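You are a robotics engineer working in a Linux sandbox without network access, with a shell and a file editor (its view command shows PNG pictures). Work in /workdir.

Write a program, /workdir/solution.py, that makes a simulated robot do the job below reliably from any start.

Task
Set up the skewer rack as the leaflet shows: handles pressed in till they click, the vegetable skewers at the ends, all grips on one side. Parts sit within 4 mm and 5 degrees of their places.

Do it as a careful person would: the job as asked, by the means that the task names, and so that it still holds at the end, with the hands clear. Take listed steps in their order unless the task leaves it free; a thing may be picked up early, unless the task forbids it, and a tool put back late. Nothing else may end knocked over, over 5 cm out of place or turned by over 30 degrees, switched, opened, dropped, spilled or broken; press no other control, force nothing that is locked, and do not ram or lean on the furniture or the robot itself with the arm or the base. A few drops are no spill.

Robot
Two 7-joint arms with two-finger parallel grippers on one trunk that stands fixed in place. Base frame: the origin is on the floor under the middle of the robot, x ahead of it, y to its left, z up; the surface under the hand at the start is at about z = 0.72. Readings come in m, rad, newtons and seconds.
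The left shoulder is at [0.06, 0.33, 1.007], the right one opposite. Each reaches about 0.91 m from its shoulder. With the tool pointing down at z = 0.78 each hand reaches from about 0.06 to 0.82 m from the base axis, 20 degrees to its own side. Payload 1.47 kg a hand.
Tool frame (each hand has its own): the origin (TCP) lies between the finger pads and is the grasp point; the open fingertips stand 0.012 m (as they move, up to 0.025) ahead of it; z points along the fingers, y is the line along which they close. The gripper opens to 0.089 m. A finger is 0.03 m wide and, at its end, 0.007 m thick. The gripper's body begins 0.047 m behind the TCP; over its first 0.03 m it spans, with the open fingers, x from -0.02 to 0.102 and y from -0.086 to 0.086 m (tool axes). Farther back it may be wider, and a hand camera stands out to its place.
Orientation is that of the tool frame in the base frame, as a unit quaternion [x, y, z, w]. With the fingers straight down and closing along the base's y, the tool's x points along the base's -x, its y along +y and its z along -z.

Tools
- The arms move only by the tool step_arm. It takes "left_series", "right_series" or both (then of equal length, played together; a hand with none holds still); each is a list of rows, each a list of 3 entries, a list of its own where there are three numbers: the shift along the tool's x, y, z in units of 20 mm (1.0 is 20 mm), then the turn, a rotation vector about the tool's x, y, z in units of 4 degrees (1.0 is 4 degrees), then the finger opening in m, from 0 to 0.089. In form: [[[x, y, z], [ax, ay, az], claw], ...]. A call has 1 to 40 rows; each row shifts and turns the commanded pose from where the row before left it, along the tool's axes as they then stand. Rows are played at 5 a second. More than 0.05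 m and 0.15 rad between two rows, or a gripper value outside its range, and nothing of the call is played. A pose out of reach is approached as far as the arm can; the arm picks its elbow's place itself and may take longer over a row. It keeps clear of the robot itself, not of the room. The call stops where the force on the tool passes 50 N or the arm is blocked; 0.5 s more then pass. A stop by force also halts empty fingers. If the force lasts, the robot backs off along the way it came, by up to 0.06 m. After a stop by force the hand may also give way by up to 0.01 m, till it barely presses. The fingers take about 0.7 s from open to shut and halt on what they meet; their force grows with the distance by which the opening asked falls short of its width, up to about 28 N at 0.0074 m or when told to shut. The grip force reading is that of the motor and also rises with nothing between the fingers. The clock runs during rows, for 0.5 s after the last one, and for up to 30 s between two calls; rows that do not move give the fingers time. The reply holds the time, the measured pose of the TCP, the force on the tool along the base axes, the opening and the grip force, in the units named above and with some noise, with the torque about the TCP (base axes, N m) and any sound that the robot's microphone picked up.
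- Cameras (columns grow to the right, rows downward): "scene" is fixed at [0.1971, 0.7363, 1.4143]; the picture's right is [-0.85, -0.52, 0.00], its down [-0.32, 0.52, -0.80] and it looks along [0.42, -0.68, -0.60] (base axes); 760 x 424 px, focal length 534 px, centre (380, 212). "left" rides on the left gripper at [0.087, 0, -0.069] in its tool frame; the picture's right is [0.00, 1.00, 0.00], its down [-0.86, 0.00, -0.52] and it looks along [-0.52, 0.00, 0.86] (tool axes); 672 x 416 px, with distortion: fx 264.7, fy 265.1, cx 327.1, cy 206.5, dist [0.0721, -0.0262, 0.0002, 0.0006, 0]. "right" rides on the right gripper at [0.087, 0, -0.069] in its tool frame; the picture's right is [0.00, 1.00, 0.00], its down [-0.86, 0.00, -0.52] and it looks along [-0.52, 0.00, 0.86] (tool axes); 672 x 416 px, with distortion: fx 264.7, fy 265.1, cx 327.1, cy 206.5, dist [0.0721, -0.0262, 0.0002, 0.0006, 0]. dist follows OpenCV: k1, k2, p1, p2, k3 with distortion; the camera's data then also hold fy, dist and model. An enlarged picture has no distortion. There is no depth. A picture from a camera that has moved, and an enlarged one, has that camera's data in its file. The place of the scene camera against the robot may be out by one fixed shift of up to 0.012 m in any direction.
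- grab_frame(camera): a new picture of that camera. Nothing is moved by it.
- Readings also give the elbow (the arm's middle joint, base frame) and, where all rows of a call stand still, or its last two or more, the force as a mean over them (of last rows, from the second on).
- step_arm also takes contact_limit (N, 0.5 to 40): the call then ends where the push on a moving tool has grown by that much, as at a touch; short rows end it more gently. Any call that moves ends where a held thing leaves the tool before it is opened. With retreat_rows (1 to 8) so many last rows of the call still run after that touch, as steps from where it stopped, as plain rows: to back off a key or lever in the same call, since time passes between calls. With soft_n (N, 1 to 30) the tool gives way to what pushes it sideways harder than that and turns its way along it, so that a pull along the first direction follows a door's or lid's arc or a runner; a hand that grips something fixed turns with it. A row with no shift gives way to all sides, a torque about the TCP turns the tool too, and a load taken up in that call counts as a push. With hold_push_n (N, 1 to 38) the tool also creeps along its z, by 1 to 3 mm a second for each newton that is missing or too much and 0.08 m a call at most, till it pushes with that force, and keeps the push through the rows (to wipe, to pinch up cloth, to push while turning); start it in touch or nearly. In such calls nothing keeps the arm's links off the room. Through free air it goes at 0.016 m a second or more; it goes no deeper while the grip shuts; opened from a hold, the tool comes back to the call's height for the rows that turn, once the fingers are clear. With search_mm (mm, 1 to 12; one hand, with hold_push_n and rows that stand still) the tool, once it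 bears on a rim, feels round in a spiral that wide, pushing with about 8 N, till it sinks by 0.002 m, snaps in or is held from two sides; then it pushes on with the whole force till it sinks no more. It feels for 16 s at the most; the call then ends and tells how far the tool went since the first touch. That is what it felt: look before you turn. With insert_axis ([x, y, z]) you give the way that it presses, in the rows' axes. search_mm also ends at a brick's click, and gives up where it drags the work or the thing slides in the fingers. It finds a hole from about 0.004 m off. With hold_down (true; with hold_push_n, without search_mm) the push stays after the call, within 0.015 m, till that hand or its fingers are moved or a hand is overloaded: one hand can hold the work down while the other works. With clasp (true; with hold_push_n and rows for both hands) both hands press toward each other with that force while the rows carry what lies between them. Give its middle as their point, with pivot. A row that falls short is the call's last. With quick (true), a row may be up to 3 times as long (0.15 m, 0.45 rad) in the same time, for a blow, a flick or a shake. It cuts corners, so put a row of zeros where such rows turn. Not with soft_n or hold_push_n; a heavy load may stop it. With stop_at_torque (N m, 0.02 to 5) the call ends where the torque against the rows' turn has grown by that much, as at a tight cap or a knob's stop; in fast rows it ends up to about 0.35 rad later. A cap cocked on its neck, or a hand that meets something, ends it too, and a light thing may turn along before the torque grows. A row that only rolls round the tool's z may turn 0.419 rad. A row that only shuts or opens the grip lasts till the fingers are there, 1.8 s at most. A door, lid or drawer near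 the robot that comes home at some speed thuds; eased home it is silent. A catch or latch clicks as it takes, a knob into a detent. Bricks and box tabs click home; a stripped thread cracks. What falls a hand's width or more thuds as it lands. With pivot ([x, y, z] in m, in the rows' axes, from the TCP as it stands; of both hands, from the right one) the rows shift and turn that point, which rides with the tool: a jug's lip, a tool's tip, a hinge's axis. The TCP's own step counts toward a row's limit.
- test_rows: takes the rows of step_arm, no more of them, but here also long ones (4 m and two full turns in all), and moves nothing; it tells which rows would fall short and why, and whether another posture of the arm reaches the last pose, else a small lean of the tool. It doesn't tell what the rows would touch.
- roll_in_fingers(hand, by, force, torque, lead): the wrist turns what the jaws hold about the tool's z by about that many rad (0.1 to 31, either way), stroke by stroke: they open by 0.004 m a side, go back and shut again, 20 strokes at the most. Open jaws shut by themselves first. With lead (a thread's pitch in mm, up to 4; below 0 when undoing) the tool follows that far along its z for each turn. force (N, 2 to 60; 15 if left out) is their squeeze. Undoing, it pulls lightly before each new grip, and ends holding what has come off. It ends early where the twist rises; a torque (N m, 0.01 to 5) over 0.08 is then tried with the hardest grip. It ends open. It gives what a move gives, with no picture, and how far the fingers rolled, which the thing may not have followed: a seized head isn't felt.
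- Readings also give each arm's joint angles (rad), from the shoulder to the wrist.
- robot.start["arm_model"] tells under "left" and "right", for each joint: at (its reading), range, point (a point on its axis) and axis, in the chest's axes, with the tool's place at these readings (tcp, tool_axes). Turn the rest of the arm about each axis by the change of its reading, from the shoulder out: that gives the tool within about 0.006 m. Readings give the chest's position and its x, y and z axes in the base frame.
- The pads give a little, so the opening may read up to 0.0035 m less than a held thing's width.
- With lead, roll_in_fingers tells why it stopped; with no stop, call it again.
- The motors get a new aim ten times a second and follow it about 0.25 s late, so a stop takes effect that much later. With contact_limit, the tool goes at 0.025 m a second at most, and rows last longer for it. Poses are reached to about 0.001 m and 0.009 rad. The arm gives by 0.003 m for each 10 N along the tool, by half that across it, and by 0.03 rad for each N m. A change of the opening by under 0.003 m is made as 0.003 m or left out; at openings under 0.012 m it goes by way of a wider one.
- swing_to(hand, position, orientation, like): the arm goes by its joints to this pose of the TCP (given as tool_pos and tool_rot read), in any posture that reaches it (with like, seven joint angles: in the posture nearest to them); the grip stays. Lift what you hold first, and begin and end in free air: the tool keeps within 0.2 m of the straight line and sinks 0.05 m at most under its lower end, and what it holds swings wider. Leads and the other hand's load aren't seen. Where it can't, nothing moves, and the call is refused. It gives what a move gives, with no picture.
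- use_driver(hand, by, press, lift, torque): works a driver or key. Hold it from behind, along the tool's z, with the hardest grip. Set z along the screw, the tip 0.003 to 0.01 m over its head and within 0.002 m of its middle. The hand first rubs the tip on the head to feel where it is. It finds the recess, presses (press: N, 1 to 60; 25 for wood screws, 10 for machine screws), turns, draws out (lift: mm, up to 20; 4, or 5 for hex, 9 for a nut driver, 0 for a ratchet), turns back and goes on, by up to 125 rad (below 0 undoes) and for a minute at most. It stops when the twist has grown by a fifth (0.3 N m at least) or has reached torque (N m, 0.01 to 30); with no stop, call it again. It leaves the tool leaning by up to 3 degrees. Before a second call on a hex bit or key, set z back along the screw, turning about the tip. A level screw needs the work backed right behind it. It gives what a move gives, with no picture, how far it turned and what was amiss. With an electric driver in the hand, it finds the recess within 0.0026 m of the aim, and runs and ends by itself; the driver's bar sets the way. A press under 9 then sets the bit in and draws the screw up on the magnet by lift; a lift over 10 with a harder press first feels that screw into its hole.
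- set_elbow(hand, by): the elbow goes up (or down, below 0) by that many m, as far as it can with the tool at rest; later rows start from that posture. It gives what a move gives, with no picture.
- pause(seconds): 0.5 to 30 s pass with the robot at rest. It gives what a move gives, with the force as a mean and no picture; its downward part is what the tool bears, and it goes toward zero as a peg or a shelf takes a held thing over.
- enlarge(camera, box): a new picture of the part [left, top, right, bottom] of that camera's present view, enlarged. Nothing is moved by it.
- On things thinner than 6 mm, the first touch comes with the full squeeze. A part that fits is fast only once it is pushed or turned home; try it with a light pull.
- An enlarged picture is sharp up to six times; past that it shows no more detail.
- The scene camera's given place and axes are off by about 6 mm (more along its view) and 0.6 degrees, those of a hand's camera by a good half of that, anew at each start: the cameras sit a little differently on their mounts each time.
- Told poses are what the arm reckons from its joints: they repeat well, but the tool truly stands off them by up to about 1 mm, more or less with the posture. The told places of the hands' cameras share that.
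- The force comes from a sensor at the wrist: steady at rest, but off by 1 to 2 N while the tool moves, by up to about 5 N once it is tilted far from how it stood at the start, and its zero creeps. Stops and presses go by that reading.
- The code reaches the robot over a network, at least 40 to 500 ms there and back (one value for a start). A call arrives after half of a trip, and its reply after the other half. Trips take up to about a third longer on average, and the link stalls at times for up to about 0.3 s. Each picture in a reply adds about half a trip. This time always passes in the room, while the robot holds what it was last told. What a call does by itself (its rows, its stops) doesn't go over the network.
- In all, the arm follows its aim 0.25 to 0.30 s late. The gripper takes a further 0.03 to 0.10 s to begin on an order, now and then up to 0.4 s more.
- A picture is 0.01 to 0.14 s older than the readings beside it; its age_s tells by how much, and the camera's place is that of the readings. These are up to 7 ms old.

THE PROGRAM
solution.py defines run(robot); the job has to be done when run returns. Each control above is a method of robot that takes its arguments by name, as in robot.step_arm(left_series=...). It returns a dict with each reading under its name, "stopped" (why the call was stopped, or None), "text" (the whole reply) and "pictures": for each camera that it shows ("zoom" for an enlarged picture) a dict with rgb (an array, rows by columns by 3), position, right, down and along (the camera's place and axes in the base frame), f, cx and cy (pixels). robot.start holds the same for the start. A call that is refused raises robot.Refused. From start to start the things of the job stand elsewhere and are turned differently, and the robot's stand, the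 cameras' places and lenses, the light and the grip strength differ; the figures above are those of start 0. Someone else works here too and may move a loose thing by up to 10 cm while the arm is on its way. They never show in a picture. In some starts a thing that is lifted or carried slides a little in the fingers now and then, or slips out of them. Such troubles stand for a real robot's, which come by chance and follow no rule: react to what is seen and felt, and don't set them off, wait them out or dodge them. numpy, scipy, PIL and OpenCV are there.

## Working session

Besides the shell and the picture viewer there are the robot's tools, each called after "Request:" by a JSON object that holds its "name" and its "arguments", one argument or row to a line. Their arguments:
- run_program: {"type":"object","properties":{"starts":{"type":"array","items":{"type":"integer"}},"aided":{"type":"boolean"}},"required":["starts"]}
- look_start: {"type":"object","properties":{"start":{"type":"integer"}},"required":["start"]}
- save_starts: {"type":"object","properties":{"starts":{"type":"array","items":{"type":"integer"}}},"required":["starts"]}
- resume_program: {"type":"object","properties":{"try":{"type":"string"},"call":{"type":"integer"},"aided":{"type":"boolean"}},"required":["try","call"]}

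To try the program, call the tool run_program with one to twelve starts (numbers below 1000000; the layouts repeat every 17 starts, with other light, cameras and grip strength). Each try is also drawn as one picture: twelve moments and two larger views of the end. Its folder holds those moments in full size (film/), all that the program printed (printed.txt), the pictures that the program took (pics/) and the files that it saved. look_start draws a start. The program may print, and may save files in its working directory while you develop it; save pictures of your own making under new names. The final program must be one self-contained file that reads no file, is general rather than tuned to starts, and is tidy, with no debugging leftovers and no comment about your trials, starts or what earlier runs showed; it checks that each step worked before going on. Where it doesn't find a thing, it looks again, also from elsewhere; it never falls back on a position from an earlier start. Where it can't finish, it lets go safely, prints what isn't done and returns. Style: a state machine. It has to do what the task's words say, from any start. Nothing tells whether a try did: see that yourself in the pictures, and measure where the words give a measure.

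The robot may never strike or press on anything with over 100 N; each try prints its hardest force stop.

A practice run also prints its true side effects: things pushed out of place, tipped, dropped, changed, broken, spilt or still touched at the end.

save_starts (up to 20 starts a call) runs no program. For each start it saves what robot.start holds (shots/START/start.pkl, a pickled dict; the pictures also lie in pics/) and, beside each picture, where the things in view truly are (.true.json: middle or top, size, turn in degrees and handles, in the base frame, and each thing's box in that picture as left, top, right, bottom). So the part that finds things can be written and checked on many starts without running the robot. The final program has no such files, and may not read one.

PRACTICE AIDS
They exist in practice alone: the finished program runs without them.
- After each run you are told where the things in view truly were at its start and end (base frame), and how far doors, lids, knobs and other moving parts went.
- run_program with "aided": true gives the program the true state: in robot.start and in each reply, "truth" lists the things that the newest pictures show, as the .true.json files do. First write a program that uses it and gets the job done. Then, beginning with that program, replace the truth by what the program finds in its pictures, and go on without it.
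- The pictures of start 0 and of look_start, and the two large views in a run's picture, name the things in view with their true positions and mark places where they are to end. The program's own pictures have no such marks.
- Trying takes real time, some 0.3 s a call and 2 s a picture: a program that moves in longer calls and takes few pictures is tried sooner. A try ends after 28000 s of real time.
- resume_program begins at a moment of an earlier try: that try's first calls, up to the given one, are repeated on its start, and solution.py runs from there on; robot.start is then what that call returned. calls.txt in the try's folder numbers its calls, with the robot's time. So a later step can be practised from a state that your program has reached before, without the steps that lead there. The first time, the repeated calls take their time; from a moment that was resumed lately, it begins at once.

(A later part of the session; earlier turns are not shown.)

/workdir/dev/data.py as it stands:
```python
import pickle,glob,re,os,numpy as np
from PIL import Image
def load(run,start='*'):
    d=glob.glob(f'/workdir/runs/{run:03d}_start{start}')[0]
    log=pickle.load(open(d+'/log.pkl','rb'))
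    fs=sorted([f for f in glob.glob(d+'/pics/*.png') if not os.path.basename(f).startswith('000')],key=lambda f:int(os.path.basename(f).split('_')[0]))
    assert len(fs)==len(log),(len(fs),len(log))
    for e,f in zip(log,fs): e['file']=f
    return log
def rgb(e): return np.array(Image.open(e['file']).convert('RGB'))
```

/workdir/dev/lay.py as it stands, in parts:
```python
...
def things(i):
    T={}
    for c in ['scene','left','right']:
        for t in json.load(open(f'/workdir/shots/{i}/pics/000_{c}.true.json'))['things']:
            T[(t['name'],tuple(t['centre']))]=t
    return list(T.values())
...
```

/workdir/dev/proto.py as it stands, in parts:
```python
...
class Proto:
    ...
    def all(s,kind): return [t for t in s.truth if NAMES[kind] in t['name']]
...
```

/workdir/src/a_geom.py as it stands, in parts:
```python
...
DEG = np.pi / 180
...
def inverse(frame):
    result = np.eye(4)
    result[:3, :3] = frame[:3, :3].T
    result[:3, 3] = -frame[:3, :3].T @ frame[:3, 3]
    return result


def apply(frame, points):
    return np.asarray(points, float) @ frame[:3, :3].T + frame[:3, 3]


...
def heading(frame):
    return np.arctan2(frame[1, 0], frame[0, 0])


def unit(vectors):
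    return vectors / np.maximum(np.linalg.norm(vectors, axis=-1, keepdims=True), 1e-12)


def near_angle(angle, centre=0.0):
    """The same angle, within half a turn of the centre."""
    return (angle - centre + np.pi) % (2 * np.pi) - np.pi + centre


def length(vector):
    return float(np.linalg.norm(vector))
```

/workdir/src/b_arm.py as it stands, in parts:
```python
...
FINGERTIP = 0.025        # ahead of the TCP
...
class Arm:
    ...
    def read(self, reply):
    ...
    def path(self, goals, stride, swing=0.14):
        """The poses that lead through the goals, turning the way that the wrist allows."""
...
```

Request:
{"name": "run_program", "arguments": {
  "starts": [17,19,20,22,23,24,25,27,29,30,32,33],
  "aided": true
}}

```text
start 17: the program ran to its end; ended at 436 s after 281 calls; force stops 0; side effects: none; picture: runs/010_start17/film.png
truly, at the start (base frame, m): skewer rack base middle [0.687, 0.015, 0.731], turned -76.0 degrees; drip pan middle [0.749, 0.352, 0.733], turned -87.0 degrees; notched rail middle [0.565, 0.329, 0.756], turned -84.0 degrees; notched rail middle [0.62, 0.335, 0.756], turned -84.0 degrees; vegetable skewer middle [0.566, -0.238, 0.737], turned -93.0 degrees; lamb skewer middle [0.569, -0.196, 0.737], turned -95.0 degrees; lamb skewer middle [0.563, -0.278, 0.737], turned -94.0 degrees; lamb skewer middle [0.553, -0.401, 0.737], turned -95.0 degrees; lamb skewer middle [0.56, -0.319, 0.737], turned -93.0 degrees; vegetable skewer middle [0.556, -0.36, 0.737], turned -94.0 degrees; rack handle middle [0.501, 0.382, 0.765], turned 6.0 degrees; rack handle middle [0.514, 0.263, 0.765], turned 6.0 degrees; skewer platter middle [0.564, -0.299, 0.725], turned -94.0 degrees; rail holder middle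 [0.563, 0.329, 0.73], turned -84.0 degrees
truly, at the end (base frame, m): skewer rack base middle [0.653, 0.023, 0.731], turned -76.0 degrees; drip pan middle [0.652, 0.022, 0.741], turned -76.0 degrees; notched rail middle [0.585, 0.007, 0.758], turned -76.0 degrees; notched rail middle [0.723, 0.04, 0.758], turned -76.0 degrees; vegetable skewer middle [0.621, 0.103, 0.778], turned -76.0 degrees; lamb skewer middle [0.63, 0.071, 0.778], turned -76.0 degrees; lamb skewer middle [0.638, 0.037, 0.778], turned -76.0 degrees; lamb skewer middle [0.646, 0.003, 0.778], turned -76.0 degrees; lamb skewer middle [0.655, -0.028, 0.778], turned -76.0 degrees; vegetable skewer middle [0.663, -0.062, 0.778], turned -76.0 degrees; rack handle middle [0.683, -0.102, 0.767], turned -76.0 degrees; rack handle middle [0.623, 0.147, 0.767], turned -76.0 degrees; skewer platter middle [0.564, -0.299, 0.725], turned -94.0 degrees; skewer rack leaflet middle [0.953, 0.06, 0.838], turned -91.0 degrees; rail holder middle [0.563, 0.329, 0.73], turned -84.0 degrees

start 19: the program ran to its end; ended at 345 s after 245 calls; force stops 0; side effects: none; picture: runs/010_start19/film.png
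truly, at the start (base frame, m): skewer rack base middle [0.555, 0.016, 0.731], turned 149.0 degrees; drip pan middle [0.683, 0.325, 0.733], turned -80.0 degrees; notched rail middle [0.48, 0.301, 0.756], turned -91.0 degrees; notched rail middle [0.535, 0.3, 0.756], turned -91.0 degrees; vegetable skewer middle [0.647, -0.254, 0.737], turned -87.0 degrees; lamb skewer middle [0.646, -0.213, 0.737], turned -89.0 degrees; lamb skewer middle [0.649, -0.295, 0.737], turned -87.0 degrees; lamb skewer middle [0.654, -0.418, 0.737], turned -88.0 degrees; lamb skewer middle [0.65, -0.336, 0.737], turned -87.0 degrees; vegetable skewer middle [0.652, -0.377, 0.737], turned -88.0 degrees; rack handle middle [0.423, 0.362, 0.765], turned -1.0 degrees; rack handle middle [0.42, 0.243, 0.765], turned -1.0 degrees; rail holder middle [0.478, 0.301, 0.73], turned -91.0 degrees; skewer platter middle [0.653, -0.315, 0.725], turned -88.0 degrees
truly, at the end (base frame, m): skewer rack base middle [0.555, 0.016, 0.731], turned 149.0 degrees; drip pan middle [0.555, 0.014, 0.741], turned -31.0 degrees; notched rail middle [0.591, 0.075, 0.758], turned -31.0 degrees; notched rail middle [0.518, -0.045, 0.758], turned 149.0 degrees; vegetable skewer middle [0.477, 0.05, 0.778], turned -31.0 degrees; lamb skewer middle [0.506, 0.032, 0.778], turned -31.0 degrees; lamb skewer middle [0.535, 0.014, 0.778], turned -31.0 degrees; lamb skewer middle [0.563, -0.003, 0.778], turned -31.0 degrees; lamb skewer middle [0.593, -0.021, 0.778], turned -31.0 degrees; vegetable skewer middle [0.621, -0.038, 0.778], turned -31.0 degrees; rack handle middle [0.665, -0.049, 0.767], turned -31.0 degrees; rack handle middle [0.445, 0.081, 0.767], turned -31.0 degrees; skewer platter middle [0.653, -0.315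, 0.725], turned -88.0 degrees; rail holder middle [0.477, 0.301, 0.73], turned -91.0 degrees; skewer rack leaflet middle [0.932, 0.027, 0.838], turned -87.0 degrees

start 20: the program ran to its end; ended at 419 s after 262 calls; force stops 0; side effects: none; picture: runs/010_start20/film.png
truly, at the start (base frame, m): skewer rack base middle [0.588, 0.036, 0.731], turned 157.0 degrees; drip pan middle [0.697, 0.304, 0.733], turned -92.0 degrees; notched rail middle [0.527, 0.315, 0.756], turned -101.0 degrees; notched rail middle [0.581, 0.304, 0.756], turned -101.0 degrees; vegetable skewer middle [0.685, -0.248, 0.737], turned -91.0 degrees; lamb skewer middle [0.686, -0.207, 0.737], turned -93.0 degrees; lamb skewer middle [0.683, -0.289, 0.737], turned -91.0 degrees; lamb skewer middle [0.679, -0.412, 0.737], turned -92.0 degrees; lamb skewer middle [0.682, -0.33, 0.737], turned -91.0 degrees; vegetable skewer middle [0.681, -0.371, 0.737], turned -92.0 degrees; rack handle middle [0.482, 0.385, 0.765], turned -11.0 degrees; rack handle middle [0.459, 0.267, 0.765], turned -11.0 degrees; rail holder middle [0.525, 0.315, 0.73], turned -101.0 degrees; skewer platter middle [0.686, -0.309, 0.725], turned -92.0 degrees
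truly, at the end (base frame, m): skewer rack base middle [0.588, 0.036, 0.731], turned 157.0 degrees; drip pan middle [0.59, 0.037, 0.741], turned 157.0 degrees; notched rail middle [0.616, 0.101, 0.758], turned 157.0 degrees; notched rail middle [0.56, -0.03, 0.758], turned 157.0 degrees; vegetable skewer middle [0.506, 0.057, 0.778], turned -23.0 degrees; lamb skewer middle [0.537, 0.044, 0.778], turned -23.0 degrees; lamb skewer middle [0.568, 0.031, 0.778], turned -23.0 degrees; lamb skewer middle [0.6, 0.019, 0.778], turned -23.0 degrees; lamb skewer middle [0.63, 0.005, 0.778], turned -23.0 degrees; vegetable skewer middle [0.662, -0.009, 0.778], turned -23.0 degrees; rack handle middle [0.706, -0.015, 0.767], turned -23.0 degrees; rack handle middle [0.457, 0.098, 0.743], turned 157.0 degrees; skewer platter middle [0.686, -0.309, 0.725], turned -92.0 degrees; rail holder middle [0.525, 0.315, 0.73], turned -101.0 degrees; skewer rack leaflet middle [0.932, 0.145, 0.838], turned -90.0 degrees

start 22: the program ran to its end; ended at 386 s after 249 calls; force stops 0; side effects: none; picture: runs/010_start22/film.png
truly, at the start (base frame, m): skewer rack base middle [0.574, 0.02, 0.731], turned 173.0 degrees; drip pan middle [0.791, 0.33, 0.733], turned -124.0 degrees; notched rail middle [0.459, 0.26, 0.756], turned -83.0 degrees; notched rail middle [0.513, 0.266, 0.756], turned -83.0 degrees; vegetable skewer middle [0.525, -0.186, 0.737], turned -86.0 degrees; lamb skewer middle [0.522, -0.145, 0.737], turned -88.0 degrees; lamb skewer middle [0.527, -0.227, 0.737], turned -86.0 degrees; lamb skewer middle [0.534, -0.35, 0.737], turned -87.0 degrees; lamb skewer middle [0.529, -0.268, 0.737], turned -86.0 degrees; vegetable skewer middle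 [0.532, -0.309, 0.737], turned -87.0 degrees; rack handle middle [0.394, 0.313, 0.765], turned 7.0 degrees; rack handle middle [0.408, 0.193, 0.765], turned 7.0 degrees; rail holder middle [0.457, 0.259, 0.73], turned -83.0 degrees; skewer platter middle [0.531, -0.247, 0.725], turned -87.0 degrees
truly, at the end (base frame, m): skewer rack base middle [0.574, 0.02, 0.731], turned 173.0 degrees; drip pan middle [0.574, 0.022, 0.741], turned 173.0 degrees; notched rail middle [0.583, 0.09, 0.758], turned 173.0 degrees; notched rail middle [0.564, -0.053, 0.758], turned 173.0 degrees; vegetable skewer middle [0.488, 0.02, 0.778], turned -7.0 degrees; lamb skewer middle [0.522, 0.016, 0.778], turned -7.0 degrees; lamb skewer middle [0.555, 0.011, 0.778], turned -7.0 degrees; lamb skewer middle [0.589, 0.007, 0.778], turned -7.0 degrees; lamb skewer middle [0.623, 0.003, 0.778], turned -7.0 degrees; vegetable skewer middle [0.657, -0.003, 0.778], turned -7.0 degrees; rack handle middle [0.701, 0.003, 0.767], turned -7.0 degrees; rack handle middle [0.447, 0.036, 0.767], turned -7.0 degrees; skewer platter middle [0.531, -0.247, 0.725], turned -87.0 degrees; rail holder middle [0.455, 0.259, 0.73], turned -83.0 degrees; skewer rack leaflet middle [0.894, -0.099, 0.838], turned -96.0 degrees

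start 23: the program ran to its end; ended at 411 s after 257 calls; force stops 0; side effects: none; picture: runs/010_start23/film.png
truly, at the start (base frame, m): skewer rack base middle [0.663, 0.044, 0.731], turned 162.0 degrees; drip pan middle [0.757, 0.35, 0.733], turned -119.0 degrees; notched rail middle [0.496, 0.32, 0.756], turned -54.0 degrees; notched rail middle [0.541, 0.352, 0.756], turned -54.0 degrees; vegetable skewer middle [0.66, -0.189, 0.737], turned -91.0 degrees; lamb skewer middle [0.662, -0.148, 0.737], turned -93.0 degrees; lamb skewer middle [0.658, -0.23, 0.737], turned -92.0 degrees; lamb skewer middle [0.653, -0.353, 0.737], turned -93.0 degrees; lamb skewer middle [0.657, -0.271, 0.737], turned -91.0 degrees; vegetable skewer middle [0.655, -0.312, 0.737], turned -92.0 degrees; rack handle middle [0.414, 0.335, 0.765], turned 36.0 degrees; rack handle middle [0.484, 0.238, 0.765], turned 36.0 degrees; rail holder middle [0.495, 0.319, 0.73], turned -54.0 degrees; skewer platter middle [0.661, -0.251, 0.725], turned -92.0 degrees
truly, at the end (base frame, m): skewer rack base middle [0.625, 0.053, 0.731], turned 162.0 degrees; drip pan middle [0.626, 0.053, 0.741], turned 162.0 degrees; notched rail middle [0.647, 0.121, 0.758], turned -18.0 degrees; notched rail middle [0.603, -0.014, 0.758], turned -18.0 degrees; vegetable skewer middle [0.541, 0.068, 0.778], turned -18.0 degrees; lamb skewer middle [0.573, 0.057, 0.778], turned -18.0 degrees; lamb skewer middle [0.606, 0.047, 0.778], turned -18.0 degrees; lamb skewer middle [0.638, 0.036, 0.778], turned -18.0 degrees; lamb skewer middle [0.67, 0.025, 0.778], turned -18.0 degrees; vegetable skewer middle [0.703, 0.015, 0.778], turned -18.0 degrees; rack handle middle [0.747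, 0.014, 0.767], turned -18.0 degrees; rack handle middle [0.503, 0.093, 0.767], turned -18.0 degrees; skewer platter middle [0.661, -0.251, 0.725], turned -92.0 degrees; rail holder middle [0.492, 0.317, 0.73], turned -55.0 degrees; skewer rack leaflet middle [1.009, 0.089, 0.838], turned -90.0 degrees

start 24: the program ran to its end; ended at 397 s after 257 calls; force stops 0; side effects: none; picture: runs/010_start24/film.png
truly, at the start (base frame, m): skewer rack base middle [0.601, 0.059, 0.731], turned 174.0 degrees; drip pan middle [0.844, 0.36, 0.733], turned -161.0 degrees; notched rail middle [0.626, 0.306, 0.756], turned -80.0 degrees; notched rail middle [0.68, 0.316, 0.756], turned -80.0 degrees; vegetable skewer middle [0.7, -0.162, 0.737], turned -81.0 degrees; lamb skewer middle [0.693, -0.121, 0.737], turned -83.0 degrees; lamb skewer middle [0.705, -0.203, 0.737], turned -81.0 degrees; lamb skewer middle [0.723, -0.324, 0.737], turned -82.0 degrees; lamb skewer middle [0.711, -0.243, 0.737], turned -81.0 degrees; vegetable skewer middle [0.717, -0.284, 0.737], turned -82.0 degrees; rack handle middle [0.559, 0.356, 0.765], turned 10.0 degrees; rack handle middle [0.579, 0.238, 0.765], turned 10.0 degrees; skewer platter middle [0.711, -0.223, 0.725], turned -82.0 degrees; rail holder middle [0.624, 0.306, 0.73], turned -80.0 degrees
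truly, at the end (base frame, m): skewer rack base middle [0.601, 0.059, 0.731], turned 174.0 degrees; drip pan middle [0.603, 0.06, 0.741], turned 174.0 degrees; notched rail middle [0.608, 0.13, 0.758], turned 174.0 degrees; notched rail middle [0.594, -0.01, 0.758], turned 174.0 degrees; vegetable skewer middle [0.516, 0.056, 0.778], turned -6.0 degrees; lamb skewer middle [0.549, 0.055, 0.778], turned -6.0 degrees; lamb skewer middle [0.583, 0.05, 0.778], turned -6.0 degrees; lamb skewer middle [0.616, 0.046, 0.778], turned -6.0 degrees; lamb skewer middle [0.651, 0.043, 0.778], turned -6.0 degrees; vegetable skewer middle [0.685, 0.039, 0.778], turned -6.0 degrees; rack handle middle [0.728, 0.046, 0.767], turned -6.0 degrees; rack handle middle [0.474, 0.073, 0.767], turned -6.0 degrees; skewer platter middle [0.711, -0.223, 0.725], turned -82.0 degrees; rail holder middle [0.624, 0.306, 0.73], turned -80.0 degrees

start 25: the program ran to its end; ended at 409 s after 251 calls; force stops 0; side effects: none; picture: runs/010_start25/film.png
truly, at the start (base frame, m): skewer rack base middle [0.585, 0.06, 0.731], turned 27.0 degrees; drip pan middle [0.715, 0.331, 0.733], turned -83.0 degrees; notched rail middle [0.536, 0.356, 0.756], turned -77.0 degrees; notched rail middle [0.59, 0.369, 0.756], turned -77.0 degrees; vegetable skewer middle [0.633, -0.169, 0.737], turned -92.0 degrees; lamb skewer middle [0.635, -0.128, 0.737], turned -94.0 degrees; lamb skewer middle [0.631, -0.21, 0.737], turned -93.0 degrees; lamb skewer middle [0.624, -0.333, 0.737], turned -94.0 degrees; lamb skewer middle [0.628, -0.251, 0.737], turned -92.0 degrees; vegetable skewer middle [0.626, -0.292, 0.737], turned -93.0 degrees; rack handle middle [0.466, 0.402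, 0.765], turned 13.0 degrees; rack handle middle [0.493, 0.285, 0.765], turned 13.0 degrees; rail holder middle [0.534, 0.356, 0.73], turned -77.0 degrees; skewer platter middle [0.632, -0.23, 0.725], turned -93.0 degrees; press lid middle [0.55, 0.56, 0.737], turned -90.0 degrees; press spindle middle [0.66, 0.57, 0.772], turned -90.0 degrees
truly, at the end (base frame, m): skewer rack base middle [0.585, 0.06, 0.731], turned 27.0 degrees; drip pan middle [0.584, 0.061, 0.741], turned -153.0 degrees; notched rail middle [0.552, 0.123, 0.758], turned -153.0 degrees; notched rail middle [0.617, -0.003, 0.758], turned -153.0 degrees; vegetable skewer middle [0.514, 0.011, 0.778], turned 27.0 degrees; lamb skewer middle [0.545, 0.026, 0.778], turned 27.0 degrees; lamb skewer middle [0.576, 0.042, 0.778], turned 27.0 degrees; lamb skewer middle [0.606, 0.057, 0.778], turned 27.0 degrees; lamb skewer middle [0.636, 0.072, 0.778], turned 27.0 degrees; vegetable skewer middle [0.666, 0.088, 0.778], turned 27.0 degrees; rack handle middle [0.698, 0.119, 0.767], turned 27.0 degrees; rack handle middle [0.471, 0.001, 0.767], turned 27.0 degrees; skewer platter middle [0.632, -0.23, 0.725], turned -93.0 degrees; rail holder middle [0.534, 0.356, 0.73], turned -77.0 degrees; skewer rack leaflet middle [0.942, 0.172, 0.838], turned -85.0 degrees

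start 27: the program ran to its end; ended at 358 s after 253 calls; force stops 0; side effects: none; picture: runs/010_start27/film.png
truly, at the start (base frame, m): skewer rack base middle [0.524, 0.035, 0.731], turned 0.0 degrees; drip pan middle [0.801, 0.237, 0.733], turned -92.0 degrees; notched rail middle [0.595, 0.273, 0.756], turned -84.0 degrees; notched rail middle [0.65, 0.278, 0.756], turned -84.0 degrees; vegetable skewer middle [0.627, -0.172, 0.737], turned -91.0 degrees; lamb skewer middle [0.628, -0.13, 0.737], turned -93.0 degrees; lamb skewer middle [0.625, -0.213, 0.737], turned -91.0 degrees; lamb skewer middle [0.621, -0.335, 0.737], turned -92.0 degrees; lamb skewer middle [0.624, -0.254, 0.737], turned -91.0 degrees; vegetable skewer middle [0.623, -0.294, 0.737], turned -92.0 degrees; rack handle middle [0.531, 0.327, 0.765], turned 6.0 degrees; rack handle middle [0.543, 0.208, 0.765], turned 6.0 degrees; skewer platter middle [0.628, -0.233, 0.725], turned -92.0 degrees; rail holder middle [0.593, 0.273, 0.73], turned -84.0 degrees
truly, at the end (base frame, m): skewer rack base middle [0.524, 0.035, 0.731], turned 0.0 degrees; drip pan middle [0.523, 0.037, 0.741], turned -180.0 degrees; notched rail middle [0.524, 0.108, 0.758], turned 180.0 degrees; notched rail middle [0.524, -0.035, 0.758], turned 180.0 degrees; vegetable skewer middle [0.439, 0.024, 0.778], turned 0.0 degrees; lamb skewer middle [0.473, 0.025, 0.778], turned 0.0 degrees; lamb skewer middle [0.507, 0.025, 0.778], turned 0.0 degrees; lamb skewer middle [0.541, 0.025, 0.778], turned 0.0 degrees; lamb skewer middle [0.576, 0.023, 0.778], turned 0.0 degrees; vegetable skewer middle [0.61, 0.023, 0.778], turned 0.0 degrees; rack handle middle [0.652, 0.035, 0.767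], turned 0.0 degrees; rack handle middle [0.396, 0.036, 0.767], turned 0.0 degrees; skewer platter middle [0.628, -0.233, 0.725], turned -92.0 degrees; rail holder middle [0.592, 0.273, 0.73], turned -84.0 degrees

start 29: the program ran to its end; ended at 370 s after 253 calls; force stops 0; side effects: none; picture: runs/010_start29/film.png
truly, at the start (base frame, m): skewer rack base middle [0.588, 0.051, 0.731], turned -174.0 degrees; drip pan middle [0.73, 0.301, 0.733], turned -86.0 degrees; notched rail middle [0.52, 0.308, 0.756], turned -69.0 degrees; notched rail middle [0.571, 0.328, 0.756], turned -69.0 degrees; vegetable skewer middle [0.652, -0.159, 0.737], turned -86.0 degrees; lamb skewer middle [0.65, -0.118, 0.737], turned -88.0 degrees; lamb skewer middle [0.654, -0.2, 0.737], turned -87.0 degrees; lamb skewer middle [0.659, -0.323, 0.737], turned -88.0 degrees; lamb skewer middle [0.655, -0.241, 0.737], turned -86.0 degrees; vegetable skewer middle [0.657, -0.282, 0.737], turned -87.0 degrees; rack handle middle [0.444, 0.343, 0.765], turned 21.0 degrees; rack handle middle [0.488, 0.232, 0.765], turned 21.0 degrees; rail holder middle [0.518, 0.308, 0.73], turned -69.0 degrees; skewer platter middle [0.657, -0.22, 0.725], turned -87.0 degrees
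truly, at the end (base frame, m): skewer rack base middle [0.588, 0.051, 0.731], turned -174.0 degrees; drip pan middle [0.589, 0.053, 0.741], turned -174.0 degrees; notched rail middle [0.581, 0.122, 0.758], turned -174.0 degrees; notched rail middle [0.596, -0.019, 0.758], turned -174.0 degrees; vegetable skewer middle [0.505, 0.029, 0.778], turned 6.0 degrees; lamb skewer middle [0.539, 0.033, 0.778], turned 6.0 degrees; lamb skewer middle [0.573, 0.037, 0.778], turned 6.0 degrees; lamb skewer middle [0.606, 0.042, 0.778], turned 6.0 degrees; lamb skewer middle [0.64, 0.045, 0.778], turned 6.0 degrees; vegetable skewer middle [0.674, 0.048, 0.778], turned 6.0 degrees; rack handle middle [0.715, 0.065, 0.767], turned 6.0 degrees; rack handle middle [0.46, 0.038, 0.767], turned 6.0 degrees; skewer platter middle [0.657, -0.22, 0.725], turned -87.0 degrees; rail holder middle [0.518, 0.307, 0.73], turned -69.0 degrees; skewer rack leaflet middle [0.943, 0.099, 0.838], turned -88.0 degrees

start 30: the program ran to its end; ended at 443 s after 264 calls; force stops 0; side effects: none; picture: runs/010_start30/film.png
truly, at the start (base frame, m): skewer rack base middle [0.519, 0.074, 0.731], turned 41.0 degrees; drip pan middle [0.881, 0.415, 0.733], turned 16.0 degrees; notched rail middle [0.643, 0.392, 0.756], turned -98.0 degrees; notched rail middle [0.697, 0.384, 0.756], turned -98.0 degrees; vegetable skewer middle [0.684, -0.187, 0.737], turned -79.0 degrees; lamb skewer middle [0.676, -0.146, 0.737], turned -81.0 degrees; lamb skewer middle [0.691, -0.227, 0.737], turned -79.0 degrees; lamb skewer middle [0.713, -0.348, 0.737], turned -80.0 degrees; lamb skewer middle [0.698, -0.267, 0.737], turned -79.0 degrees; vegetable skewer middle [0.705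, -0.308, 0.737], turned -80.0 degrees; rack handle middle [0.594, 0.46, 0.765], turned -8.0 degrees; rack handle middle [0.577, 0.341, 0.765], turned -8.0 degrees; rail holder middle [0.641, 0.392, 0.73], turned -98.0 degrees
truly, at the end (base frame, m): skewer rack base middle [0.519, 0.074, 0.731], turned 41.0 degrees; drip pan middle [0.519, 0.075, 0.741], turned 41.0 degrees; notched rail middle [0.473, 0.127, 0.758], turned -139.0 degrees; notched rail middle [0.566, 0.02, 0.758], turned -139.0 degrees; vegetable skewer middle [0.463, 0.008, 0.778], turned 41.0 degrees; lamb skewer middle [0.49, 0.03, 0.778], turned 41.0 degrees; lamb skewer middle [0.515, 0.054, 0.778], turned 41.0 degrees; lamb skewer middle [0.541, 0.077, 0.778], turned 41.0 degrees; lamb skewer middle [0.566, 0.098, 0.778], turned 41.0 degrees; vegetable skewer middle [0.591, 0.121, 0.778], turned 41.0 degrees; rack handle middle [0.616, 0.157, 0.767], turned 41.0 degrees; rack handle middle [0.422, -0.01, 0.767], turned -139.0 degrees; skewer platter middle [0.698, -0.247, 0.725], turned -80.0 degrees; rail holder middle [0.641, 0.392, 0.73], turned -98.0 degrees

start 32: the program ran to its end; ended at 411 s after 266 calls; force stops 0; side effects: none; picture: runs/010_start32/film.png
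truly, at the start (base frame, m): skewer rack base middle [0.678, 0.085, 0.731], turned 173.0 degrees; drip pan middle [0.755, 0.347, 0.733], turned -79.0 degrees; notched rail middle [0.549, 0.362, 0.756], turned -68.0 degrees; notched rail middle [0.6, 0.383, 0.756], turned -68.0 degrees; vegetable skewer middle [0.681, -0.139, 0.737], turned -94.0 degrees; lamb skewer middle [0.685, -0.098, 0.737], turned -96.0 degrees; lamb skewer middle [0.678, -0.18, 0.737], turned -95.0 degrees; lamb skewer middle [0.667, -0.302, 0.737], turned -96.0 degrees; lamb skewer middle [0.674, -0.221, 0.737], turned -94.0 degrees; vegetable skewer middle [0.67, -0.262, 0.737], turned -95.0 degrees; rack handle middle [0.473, 0.396, 0.765], turned 22.0 degrees; rack handle middle [0.518, 0.285, 0.765], turned 22.0 degrees; skewer platter middle [0.679, -0.201, 0.725], turned -95.0 degrees; rail holder middle [0.547, 0.362, 0.73], turned -68.0 degrees
truly, at the end (base frame, m): skewer rack base middle [0.641, 0.091, 0.731], turned 173.0 degrees; drip pan middle [0.642, 0.091, 0.741], turned 173.0 degrees; notched rail middle [0.649, 0.162, 0.758], turned -7.0 degrees; notched rail middle [0.633, 0.022, 0.758], turned 173.0 degrees; vegetable skewer middle [0.555, 0.09, 0.778], turned -7.0 degrees; lamb skewer middle [0.589, 0.085, 0.778], turned -7.0 degrees; lamb skewer middle [0.623, 0.082, 0.778], turned -7.0 degrees; lamb skewer middle [0.657, 0.077, 0.778], turned -7.0 degrees; lamb skewer middle [0.69, 0.073, 0.778], turned -7.0 degrees; vegetable skewer middle [0.724, 0.069, 0.778], turned -7.0 degrees; rack handle middle [0.768, 0.076, 0.767], turned -7.0 degrees; rack handle middle [0.514, 0.107, 0.767], turned -7.0 degrees; skewer platter middle [0.679, -0.201, 0.725],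 turned -95.0 degrees; rail holder middle [0.547, 0.361, 0.73], turned -68.0 degrees; skewer rack leaflet middle [0.971, 0.122, 0.838], turned -89.0 degrees

start 33: the program ran to its end; ended at 379 s after 254 calls; force stops 0; side effects: none; picture: runs/010_start33/film.png
truly, at the start (base frame, m): skewer rack base middle [0.591, 0.023, 0.731], turned 168.0 degrees; drip pan middle [0.782, 0.296, 0.733], turned -77.0 degrees; notched rail middle [0.585, 0.318, 0.756], turned -105.0 degrees; notched rail middle [0.638, 0.304, 0.756], turned -105.0 degrees; vegetable skewer middle [0.659, -0.224, 0.737], turned -64.0 degrees; lamb skewer middle [0.642, -0.186, 0.737], turned -66.0 degrees; lamb skewer middle [0.677, -0.261, 0.737], turned -64.0 degrees; lamb skewer middle [0.729, -0.372, 0.737], turned -65.0 degrees; lamb skewer middle [0.694, -0.298, 0.737], turned -64.0 degrees; vegetable skewer middle [0.712, -0.335, 0.737], turned -65.0 degrees; rack handle middle [0.545, 0.391, 0.765], turned -15.0 degrees; rack handle middle [0.513, 0.276, 0.765], turned -15.0 degrees; skewer platter middle [0.688, -0.278, 0.725], turned -65.0 degrees; rail holder middle [0.583, 0.319, 0.73], turned -105.0 degrees
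truly, at the end (base frame, m): skewer rack base middle [0.591, 0.023, 0.731], turned 168.0 degrees; drip pan middle [0.591, 0.025, 0.741], turned 168.0 degrees; notched rail middle [0.605, 0.092, 0.758], turned 168.0 degrees; notched rail middle [0.576, -0.047, 0.758], turned 168.0 degrees; vegetable skewer middle [0.506, 0.03, 0.778], turned -12.0 degrees; lamb skewer middle [0.539, 0.021, 0.778], turned -12.0 degrees; lamb skewer middle [0.572, 0.015, 0.778], turned -12.0 degrees; lamb skewer middle [0.606, 0.008, 0.778], turned -12.0 degrees; lamb skewer middle [0.638, 0.001, 0.778], turned -12.0 degrees; vegetable skewer middle [0.672, -0.006, 0.778], turned -12.0 degrees; rack handle middle [0.716, -0.004, 0.767], turned -12.0 degrees; rack handle middle [0.465, 0.049, 0.767], turned -12.0 degrees; skewer platter middle [0.688, -0.278, 0.725], turned -65.0 degrees; rail holder middle [0.583, 0.319, 0.73], turned -105.0 degrees
```

```bash
cd /workdir; for d in runs/010*; do echo == $d; grep -E "EVENT|lies|from|retry|Setback|LOST|NO PLAN|refused|Error|seated off .*tilt ([3-9]|[0-9][0-9])" $d/out.txt | grep -v "base moved" | sed -e "s/'name': //g; s/'size': [^]]*], //g; s/the commanded pose is now the measured one//" | cut -c1-260; done
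```

```text
== runs/010_start17
    retry (1.5, 0) dz 13.7
    retry (-1.5, 0) dz 5.0
== runs/010_start19
    seated off [-0.5  1.9  0. ] tilt 4 t 28
== runs/010_start20
    hover off [-0.3 -2.7  1.1] tilt 6 w 0.0156 F [-0.6 -0.1 -0.6] t 38 EVENT slide
    retry (1.5, 0) dz 11.7
    retry (-1.5, 0) dz 11.7
    retry (0, 1.5) dz 11.5
    retry (0, -1.5) dz 11.3
    seated off [  5.9  16.8 -24. ] tilt 117 t 40
    hover off [ 0.5 -1.1 -3.1] tilt 4 w 0.0108 F [-0.2 -0.5 -1. ] t 56 EVENT slide
== runs/010_start22
    seated off [1.  2.7 0. ] tilt 4 t 22
== runs/010_start23
== runs/010_start24
  EVENT moved pan at h 0.04 [0.844 0.36  0.72 ] -> [0.922 0.335 0.72 ] dyaw 3 tilt 0 t 12
== runs/010_start25
== runs/010_start27
== runs/010_start29
== runs/010_start30
    seated off [-0.2  2.2  0. ] tilt 4 t 22
    retry (1.5, 0) dz 12.4
    retry (-1.5, 0) dz 1.6
== runs/010_start32
    seated off [-0.5 -1.5  0. ] tilt 4 t 24
== runs/010_start33
```

```bash
cd /workdir/src && cat > c_dims.py <<'E'
# ---------------------------------------------------------------------------------------- parts
# The frame of a part lies in the middle of its foot, with x along it. That of a skewer lies in
# the middle of its grip, with x toward the tip.

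BASE = (0.116, 0.082, 0.022)      # half length, half width, height
EAR = (0.140, 0.042)              # half length over the ears, half width of an ear
RECESS = (0.104, 0.060, 0.008)    # half length, half width, height of its floor
SLOT_Y = 0.071
HOLE = (0.128, 0.030)
PAN = (0.102, 0.058, 0.026)
RAIL = (0.108, 0.0015, 0.060)
NOTCHES = (-0.085, -0.051, -0.017, 0.017, 0.051, 0.085)
HANDLE_GRIP_HEIGHT = 0.068        # above the tips of the pins
FOOD = (0.047, 0.159)             # from the middle of a skewer's grip
SKEWER_TIP = 0.202

# What tells an edge (any contrast, warmer inside, darker inside) or a surface in a picture.
CONTRAST, WARMER, DARKER, RED, WOOD, GREENS, BROWN, BLACK, GREY = range(9)
X, Y, Z = np.eye(3)
CORNER, MARKING, ROUND = np.cos(45 * DEG), 0.0, -1.0


class Model:
    """What a thing looks like: points on its edges, coloured points, and boxes that hide things.

    An edge is a thin rod. It shows where its outline faces within a spread of its outward direction.
    """

    def __init__(self):
        self.edges = np.zeros((0, 13))     # point, tangent, outward, radius, spread, cue, scatter
        self.patches = np.zeros((0, 4))    # point, cue
        self.boxes = np.zeros((0, 2, 3))

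    def edge(self, start, end, cue, outward=Z, spread=CORNER, radius=0.0, scatter=0.0003, spacing=0.005):
        start, end = np.array(start, float), np.array(end, float)
        count = max(1, round(length(end - start) / spacing))
        points = start + np.outer((np.arange(count) + 0.5) / count, end - start)
        common = np.r_[unit(end - start), unit(np.array(outward, float)), radius, spread, cue, scatter]
        self.edges = np.vstack([self.edges, np.c_[points, np.tile(common, (count, 1))]])

    def rod(self, start, end, radius, cue, **options):
        self.edge(start, end, cue, spread=ROUND, radius=radius, **options)

    def ring(self, centre, axis, size, cue, facing, count=12, **options):
        """A circle; facing tells whether it is the upper (1) or lower (-1) rim of a disc, or flat (0)."""
        first = unit(np.cross(axis, (0.1, 1.0, 0.2)))
        for angle in np.arange(count) * 2 * np.pi / count:
            radial = np.cos(angle) * first + np.sin(angle) * np.cross(axis, first)
            point, half = centre + size * radial, 1e-4 * np.cross(axis, radial)
            self.edge(point - half, point + half, cue, radial + facing * axis, CORNER if facing else MARKING, **options)

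    def prism(self, corners, low, high, cue, radius=0.0, **options):
        """An upright solid over a counter-clockwise polygon, with edges rounded by the radius."""
        corners = np.c_[corners, np.zeros(len(corners))]
        sides = unit(np.roll(corners, -1, 0) - corners)
        normals = np.cross(sides, Z)
        for index, (start, end) in enumerate(zip(corners, np.roll(corners, -1, 0))):
            inset, trim = radius * normals[index], radius * sides[index]
            for level, facing in ((low + radius, -1), (high - radius, 1)):
                self.edge(start - inset + trim + level * Z, end - inset - trim + level * Z, cue,
                          normals[index] + facing * Z, radius=radius, **options)
            if np.cross(sides[index - 1], sides[index])[2] > 0.9:
                outward = normals[index - 1] + normals[index]
                self.edge(start - radius * outward + (low + radius) * Z, start - radius * outward + (high - radius) * Z,
                          cue, outward, radius=radius, **options)

    def box(self, low, high):
        self.boxes = np.concatenate([self.boxes, np.sort([low, high], axis=0)[None]])

    def paint(self, xs, ys, zs, cue):
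        self.patches = np.vstack([self.patches, [(*point, cue) for point in itertools.product(xs, ys, zs)]])

    def extent(self):
        """The corners of a box around the thing."""
        low = (self.edges[:, :3] - self.edges[:, 9:10]).min(axis=0)
        high = (self.edges[:, :3] + self.edges[:, 9:10]).max(axis=0)
        return np.array(list(itertools.product(*zip(low, high))))


def rectangle(x, y, half_length, half_width):
    return np.array([(1, -1), (1, 1), (-1, 1), (-1, -1)]) * (half_length, half_width) + (x, y)


def base_model():
    model, (body, width, top) = Model(), BASE
    half = np.array([(body, -width), (body, -EAR[1]), (EAR[0], -EAR[1]), EAR, (body, EAR[1]), (body, width)])
    model.prism(np.vstack([half, -half]), 0, top, WARMER, radius=0.0015, spacing=0.007)
    model.box((-body, -width, 0), (body, width, RECESS[2]))
    for side in (-1, 1):
        model.box((-body, side * RECESS[1], 0), (body, side * width, top))
        model.box((side * RECESS[0], -width, 0), (side * body, width, top))
        model.box((side * body, -EAR[1], 0), (side * EAR[0], EAR[1], top))
        model.paint(np.linspace(-0.1, 0.1, 12), [side * 0.078], [top], RED)
        model.paint([side * 0.11, side * 0.134], np.linspace(-0.02, 0.02, 3), [top], RED)
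        for other in (-1, 1):
            model.ring(np.array([side * HOLE[0], other * HOLE[1], top - 0.001]), Z, 0.0033, DARKER, 0, count=8)
            y = side * SLOT_Y + other * 0.002
            model.edge((-0.105, y, top - 0.001), (0.105, y, top - 0.001), DARKER, other * Y, MARKING,
                       scatter=0.0006, spacing=0.014)
    model.paint(np.linspace(-0.08, 0.08, 5), np.linspace(-0.04, 0.04, 3), [RECESS[2]], RED)
    return model


def holder_model():
    model = Model()
    model.prism(rectangle(0, 0, 0.116, 0.070), 0, 0.006, WARMER, radius=0.001, spacing=0.008)
    model.box((-0.116, -0.070, 0), (0.116, 0.070, 0.006))
    blocks = [(0, y, 0.116, 0.011) for y in (0.002, 0.057)] + [(x, -0.056, 0.042, 0.012) for x in (-0.06, 0.06)]
    for x, y, half_length, half_width in blocks:
        model.prism(rectangle(x, y, half_length, half_width), 0, 0.020, CONTRAST, radius=0.001, spacing=0.01)
        model.box((x - half_length, y - half_width, 0), (x + half_length, y + half_width, 0.020))
        model.paint(x + np.linspace(-0.9, 0.9, 6) * half_length, y + np.array([-0.007, 0.007]), [0.020], WOOD)
    model.paint(np.linspace(-0.105, 0.105, 6), (-0.026, 0.03), [0.006], WOOD)
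    return model


def pan_model():
    model, (long, wide, top), bend, wall = Model(), PAN, 0.010, 0.0007
    for angle in np.arange(4) * np.pi / 2:
        outward, along = np.round(pose(yaw=angle)[:3, :2].T)
        reach, half = abs(outward @ PAN), abs(along @ PAN) - bend
        middle = (reach - wall) * outward + (top - wall) * Z
        model.rod(middle - half * along, middle + half * along, wall, CONTRAST, scatter=0.0006, spacing=0.008)
        foot = (reach - 0.005) * outward + 0.005 * Z
        model.edge(foot - half * along, foot + half * along, CONTRAST, outward - Z, radius=0.005,
                   scatter=0.001, spacing=0.016)
        model.box(reach * outward - half * along, (reach - 0.002) * outward + half * along + top * Z)
        centre = middle + half * along - (bend - wall) * outward
        arc = [centre + (bend - wall) * (np.cos(turn) * outward + np.sin(turn) * along) for turn in np.linspace(0, np.pi / 2, 4)]
        for start, end in itertools.pairwise(arc):
            model.rod(start, end, wall, CONTRAST, scatter=0.0008)
    model.box((-long, -wide, 0), (long, wide, 0.003))
    model.paint(np.linspace(-0.08, 0.08, 5), np.linspace(-0.04, 0.04, 3), [0.003], GREY)
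    return model


def rail_model():
    model, (long, half, top) = Model(), RAIL
    notch = [(0.0075, 0), (0.0035, -0.004), (0.0035, -0.010), (-0.0035, -0.010), (-0.0035, -0.004), (-0.0075, 0)]
    outline = [(-long, 0), (long, 0), (long, top)]
    outline += [(x + dx, top + dz) for x in NOTCHES[::-1] for dx, dz in notch] + [(-long, top)]
    outline = np.array([(x, 0, z) for x, z in outline])
    for start, end in zip(outline, np.roll(outline, -1, 0)):
        outward = np.cross(Y, unit(end - start))
        for side in (-1, 1):
            model.edge(start + side * half * Y, end + side * half * Y, CONTRAST, outward + side * Y,
                       spacing=0.012 if start[2] + end[2] == 0 else 0.006)
    model.box((-long, -half, 0), (long, half, top - 0.010))
    return model


def handle_model():
    model, top, bend = Model(), HANDLE_GRIP_HEIGHT, 0.008
    model.rod((-0.021, 0, top), (0.021, 0, top), 0.008, DARKER, spacing=0.004)
    model.box((-0.022, -0.0065, top - 0.0065), (0.022, 0.0065, top + 0.0065))
    model.paint(np.linspace(-0.017, 0.017, 6), [0], [top + 0.007], BLACK)
    for side in (-1, 1):
        foot = side * HOLE[1] * X
        model.ring(np.array([side * 0.022, 0, top]), side * X, 0.0078, DARKER, 1, scatter=0.0006)
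        model.rod(foot + 0.002 * Z, foot + 0.012 * Z, 0.003, CONTRAST, spacing=0.004)
        model.rod(foot + 0.017 * Z, foot + (top - bend) * Z, 0.003, CONTRAST, spacing=0.004)
        model.ring(foot + 0.013 * Z, Z, 0.006, CONTRAST, -1)
        model.ring(foot + 0.0155 * Z, Z, 0.006, CONTRAST, 1)
        model.box(foot + (-0.0028, -0.0028, 0), foot + (0.0028, 0.0028, top - bend))
        model.box(foot + (-0.0052, -0.0052, 0.0125), foot + (0.0052, 0.0052, 0.016))
        arc = [foot + (side * bend * (np.cos(turn) - 1), 0, top + bend * (np.sin(turn) - 1)) for turn in np.linspace(0, np.pi / 3, 3)]
        for start, end in itertools.pairwise(arc):
            model.rod(start, end, 0.003, CONTRAST, scatter=0.0006)
    return model


def skewer_model(colour):
    model = Model()
    model.rod(-0.019 * X, 0.019 * X, 0.006, WARMER, spacing=0.004)
    model.box((-0.020, -0.005, -0.005), (0.020, 0.005, 0.005))
    model.paint(np.linspace(-0.016, 0.016, 9), [0], [0.005], BROWN)
    for side in (-1, 1):
        model.ring(side * 0.020 * X, side * X, 0.0057, WARMER, 1)
        for start, end in ((0.023, FOOD[0] - 0.003), (FOOD[1] + 0.004, SKEWER_TIP - 0.010)):
            model.edge((start, side * 0.0025, 0), (end, side * 0.0025, 0), CONTRAST, side * Y, MARKING, scatter=0.0006)
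    food = Model()
    food.prism(rectangle(np.mean(FOOD), 0, np.ptp(FOOD) / 2, 0.012), -0.012, 0.012, WARMER, radius=0.004, scatter=0.0015)
    model.edges = np.vstack([model.edges, food.edges])
    model.box((FOOD[0], -0.010, -0.010), (FOOD[1], 0.010, 0.010))
    model.paint(np.linspace(FOOD[0] + 0.006, FOOD[1] - 0.006, 14), [0], [0.011], colour)
    return model


def hand_model(width, with_camera):
    """Only the boxes of a gripper, for what it hides."""
    model, tip = Model(), FINGERTIP + 0.002 - 1.55 * width ** 2
    for side in (-1, 1):
        model.box((-0.017, side * (width / 2 - 0.002), tip - 0.042), (0.017, side * (width / 2 + 0.015), tip))
        model.box((-0.020, side * width / 2, -0.06), (0.020, side * (width / 2 + 0.030), tip - 0.028))
        model.box((-0.020, 0, -0.10), (0.020, side * 0.075, -0.035))
    if with_camera:
        model.box((-0.05, -0.055, -0.32), (0.05, 0.055, -0.06))
        model.box((0.03, -0.035, -0.115), (0.11, 0.035, -0.045))
    return model


MODELS = {"base": base_model(), "holder": holder_model(), "pan": pan_model(), "rail": rail_model(),
          "handle": handle_model(), "lamb": skewer_model(RED), "vegetable": skewer_model(GREENS)}


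E
cat > d1_view.py <<'E'
# ------------------------------------------------------------------------------------- pictures

class Body:
    """A thing and where it is believed to be."""

    def __init__(self, model, frame):
        self.model, self.pose = model, frame

    def corners(self):
        return apply(self.pose, self.model.extent())


def hidden(points, eye, bodies):
    """Which of the points lie behind a box of the bodies, seen from the eye."""
    result = np.zeros(len(points), bool)
    for body in bodies:
        local = inverse(body.pose)
        starts, end = apply(local, points)[:, None], apply(local, eye)
        rays = np.where(abs(end - starts) < 1e-9, 1e-9, end - starts)
        enter = (body.model.boxes[:, 0] + 0.0009 - starts) / rays
        leave = (body.model.boxes[:, 1] - 0.0009 - starts) / rays
        first, last = np.minimum(enter, leave).max(axis=2), np.maximum(enter, leave).min(axis=2)
        result |= (np.maximum(first, 0) < np.minimum(last, 1)).any(axis=1)
    return result


def ramp(values, low, high):
    return np.clip((values - low) / (high - low), 0, 1)


class View:
    """A picture without distortion, the camera that took it, and the hands that may be in the way."""

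    def __init__(self, picture, mount, hands):
        self.told = np.eye(4)
        self.told[:3, :3] = Rotation.from_matrix(np.c_[picture["right"], picture["down"], picture["along"]]).as_matrix()
        self.told[:3, 3] = picture["position"]
        self.mount, self.slip, self.hands = mount, Body(None, np.eye(4)), hands
        self.focal, self.centre = picture["f"], np.array([picture["cx"], picture["cy"]])
        self.rgb = cv2.GaussianBlur(np.asarray(picture["rgb"], np.float32) / 255, (0, 0), 0.8)
        self.size = np.array(self.rgb.shape[1::-1])
        self.cache = {}

    @property
    def pose(self):
        """The told pose, corrected for how the camera sits and for how the arm stood."""
        return self.told @ self.mount.pose @ self.slip.pose

    def project(self, points):
        """The pixels of the points, and their depths."""
        local = apply(inverse(self.pose), points)
        depth = np.maximum(local[..., 2], 1e-3)
        return self.focal * local[..., :2] / depth[..., None] + self.centre, depth

    def shows(self, points, bodies):
        pixels, depth = self.project(points)
        inside = ((pixels > 3) & (pixels < self.size - 4)).all(axis=1) & (depth > 0.02)
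        inside[inside] = ~hidden(points[inside], self.pose[:3, 3], bodies)
        return inside

    def outline(self, body):
        """The points of a body's edges that face the right way, their outward normals, cues and scatters."""
        edges, turn = body.model.edges, body.pose[:3, :3].T
        axes, tangents = apply(body.pose, edges[:, :3]), edges[:, 3:6] @ turn
        across = np.cross(tangents, unit(self.pose[:3, 3] - axes))
        clear = np.tile(np.linalg.norm(across, axis=1) > 0.25, 2)
        edges, axes, normals = np.tile(edges, (2, 1)), np.tile(axes, (2, 1)), unit(np.vstack([across, -across]))
        keep = clear & (np.sum(normals * (edges[:, 6:9] @ turn), axis=1) > edges[:, 10] - 1e-3)
        return (axes + edges[:, 9:10] * normals)[keep], normals[keep], edges[keep, 11].astype(int), edges[keep, 12]


E
cd .. && cat > dev/vis.py <<'E'
import sys,glob; sys.path.insert(0,'/workdir/dev'); sys.path.insert(0,'/workdir')
from data import *; from mont import mont
import time,json
for f in ['a_geom','b_arm','c_dims']+sorted(os.path.basename(x)[:-3] for x in glob.glob('/workdir/src/d?_*.py')): exec(compile(open(f'/workdir/src/{f}.py').read(),f,'exec'))
np.set_printoptions(precision=2,suppress=True,linewidth=200)
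NAMES={'base':'rack base','pan':'drip pan','rail':'notched rail','handle':'rack handle','lamb':'lamb skewer','vegetable':'vegetable skewer','holder':'rail holder'}
RUNS=[(7,11)]+[(9,s) for s in (9,14,18,21)]+[(10,s) for s in (17,19,20,22,23,24,25,27,29,30,32,33)]
def K(k): return 'vegetable' if k=='veg' else k
def tpose(kind,t,like=None):
    c=t['centre']; y=t['yaw']*DEG
    if kind in('handle','lamb','vegetable'): y+=np.pi/2
    if kind!='holder':
        ref=0 if like is None else heading(like)
        y=ref+near_angle(2*(y-ref))/2
    if kind in('lamb','vegetable'): return pose(c[0],c[1],c[2],y)@pose(-0.091)
    return pose(c[0],c[1],c[2]-{'base':.011,'pan':.013,'rail':.030,'handle':.038,'holder':.01}[kind],y)
def truths(e,kind,like=None): return [tpose(kind,t,like) for t in e['truth'] if NAMES[kind] in t['name']]
def tnear(e,kind,P):
    c=[(length(tpose(kind,t,P)[:3,3]-P[:3,3]),i,t) for i,t in enumerate(e['truth']) if NAMES[kind] in t['name']]
    return (tpose(kind,min(c)[2],P),min(c)[2]) if c else (None,None)
def mkview(e,mounts):
    pic=dict(e['cam']); im=rgb(e)
    if 'dist' in pic:
        Kk=np.array([[pic['f'],0,pic['cx']],[0,pic['fy'],pic['cy']],[0,0,1]]); Kn=Kk.copy(); Kn[1,1]=pic['f']
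        m=cv2.initUndistortRectifyMap(Kk,np.array(pic['dist']),None,Kn,im.shape[1::-1],cv2.CV_32FC1); im=cv2.remap(im,*m,cv2.INTER_CUBIC,borderMode=cv2.BORDER_REPLICATE)
    pic['rgb']=im
    v=View(pic,mounts[e['side']],[Body(hand_model(w,s!=e['side']),P) for s,(P,w) in e['tools'].items()]); v.raw=im; v.e=e; return v
def newmounts(): return {s:Body(None,np.eye(4)) for s in('left','right')}
def draw(v,bodies,others=(),S=2,crop=None):
    im=cv2.resize(v.raw,None,fx=S,fy=S,interpolation=cv2.INTER_CUBIC).copy()
    for b in bodies:
        P,N,C,_=v.outline(b); ok=v.shows(P,list(bodies)+list(others)+v.hands)
        uv=(v.project(P)[0]+0.5)*S-0.5
        for p,c in zip(uv[ok],C[ok]): cv2.circle(im,tuple(np.round(p*8).astype(int)),9,[(255,255,0),(0,255,255),(0,255,0)][c],-1,cv2.LINE_AA,3)
    if crop is not None:
        uv=v.project(crop)[0]*S; lo=np.clip(uv.min(0)-25,0,None).astype(int); hi=(uv.max(0)+25).astype(int); im=im[lo[1]:hi[1],lo[0]:hi[0]]
    return im
def sheet(ims,out='/workdir/v/a.png',cols=2):
    w=max(i.shape[1] for i in ims); h=max(i.shape[0] for i in ims); M=np.zeros((h*((len(ims)+cols-1)//cols),w*cols,3),np.uint8)
    for k,i in enumerate(ims): M[k//cols*h:k//cols*h+i.shape[0],k%cols*w:k%cols*w+i.shape[1]]=i
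    Image.fromarray(M).save(out)
E
cat > dev/v1.py <<'E'
from vis import *
ims=[]
for r in RUNS[1:]:
    L=load(*r); ims.append(cv2.resize(rgb(L[3]),None,fx=0.55,fy=0.55,interpolation=cv2.INTER_AREA))
sheet(ims,cols=4)
print({k:(len(m.edges),len(m.patches),len(m.boxes)) for k,m in MODELS.items()})
E
python dev/v1.py
```

```text
{'base': (360, 51, 7), 'holder': (500, 60, 5), 'pan': (118, 15, 5), 'rail': (178, 0, 1), 'handle': (112, 6, 5), 'lamb': (162, 23, 2), 'vegetable': (162, 23, 2)}
```

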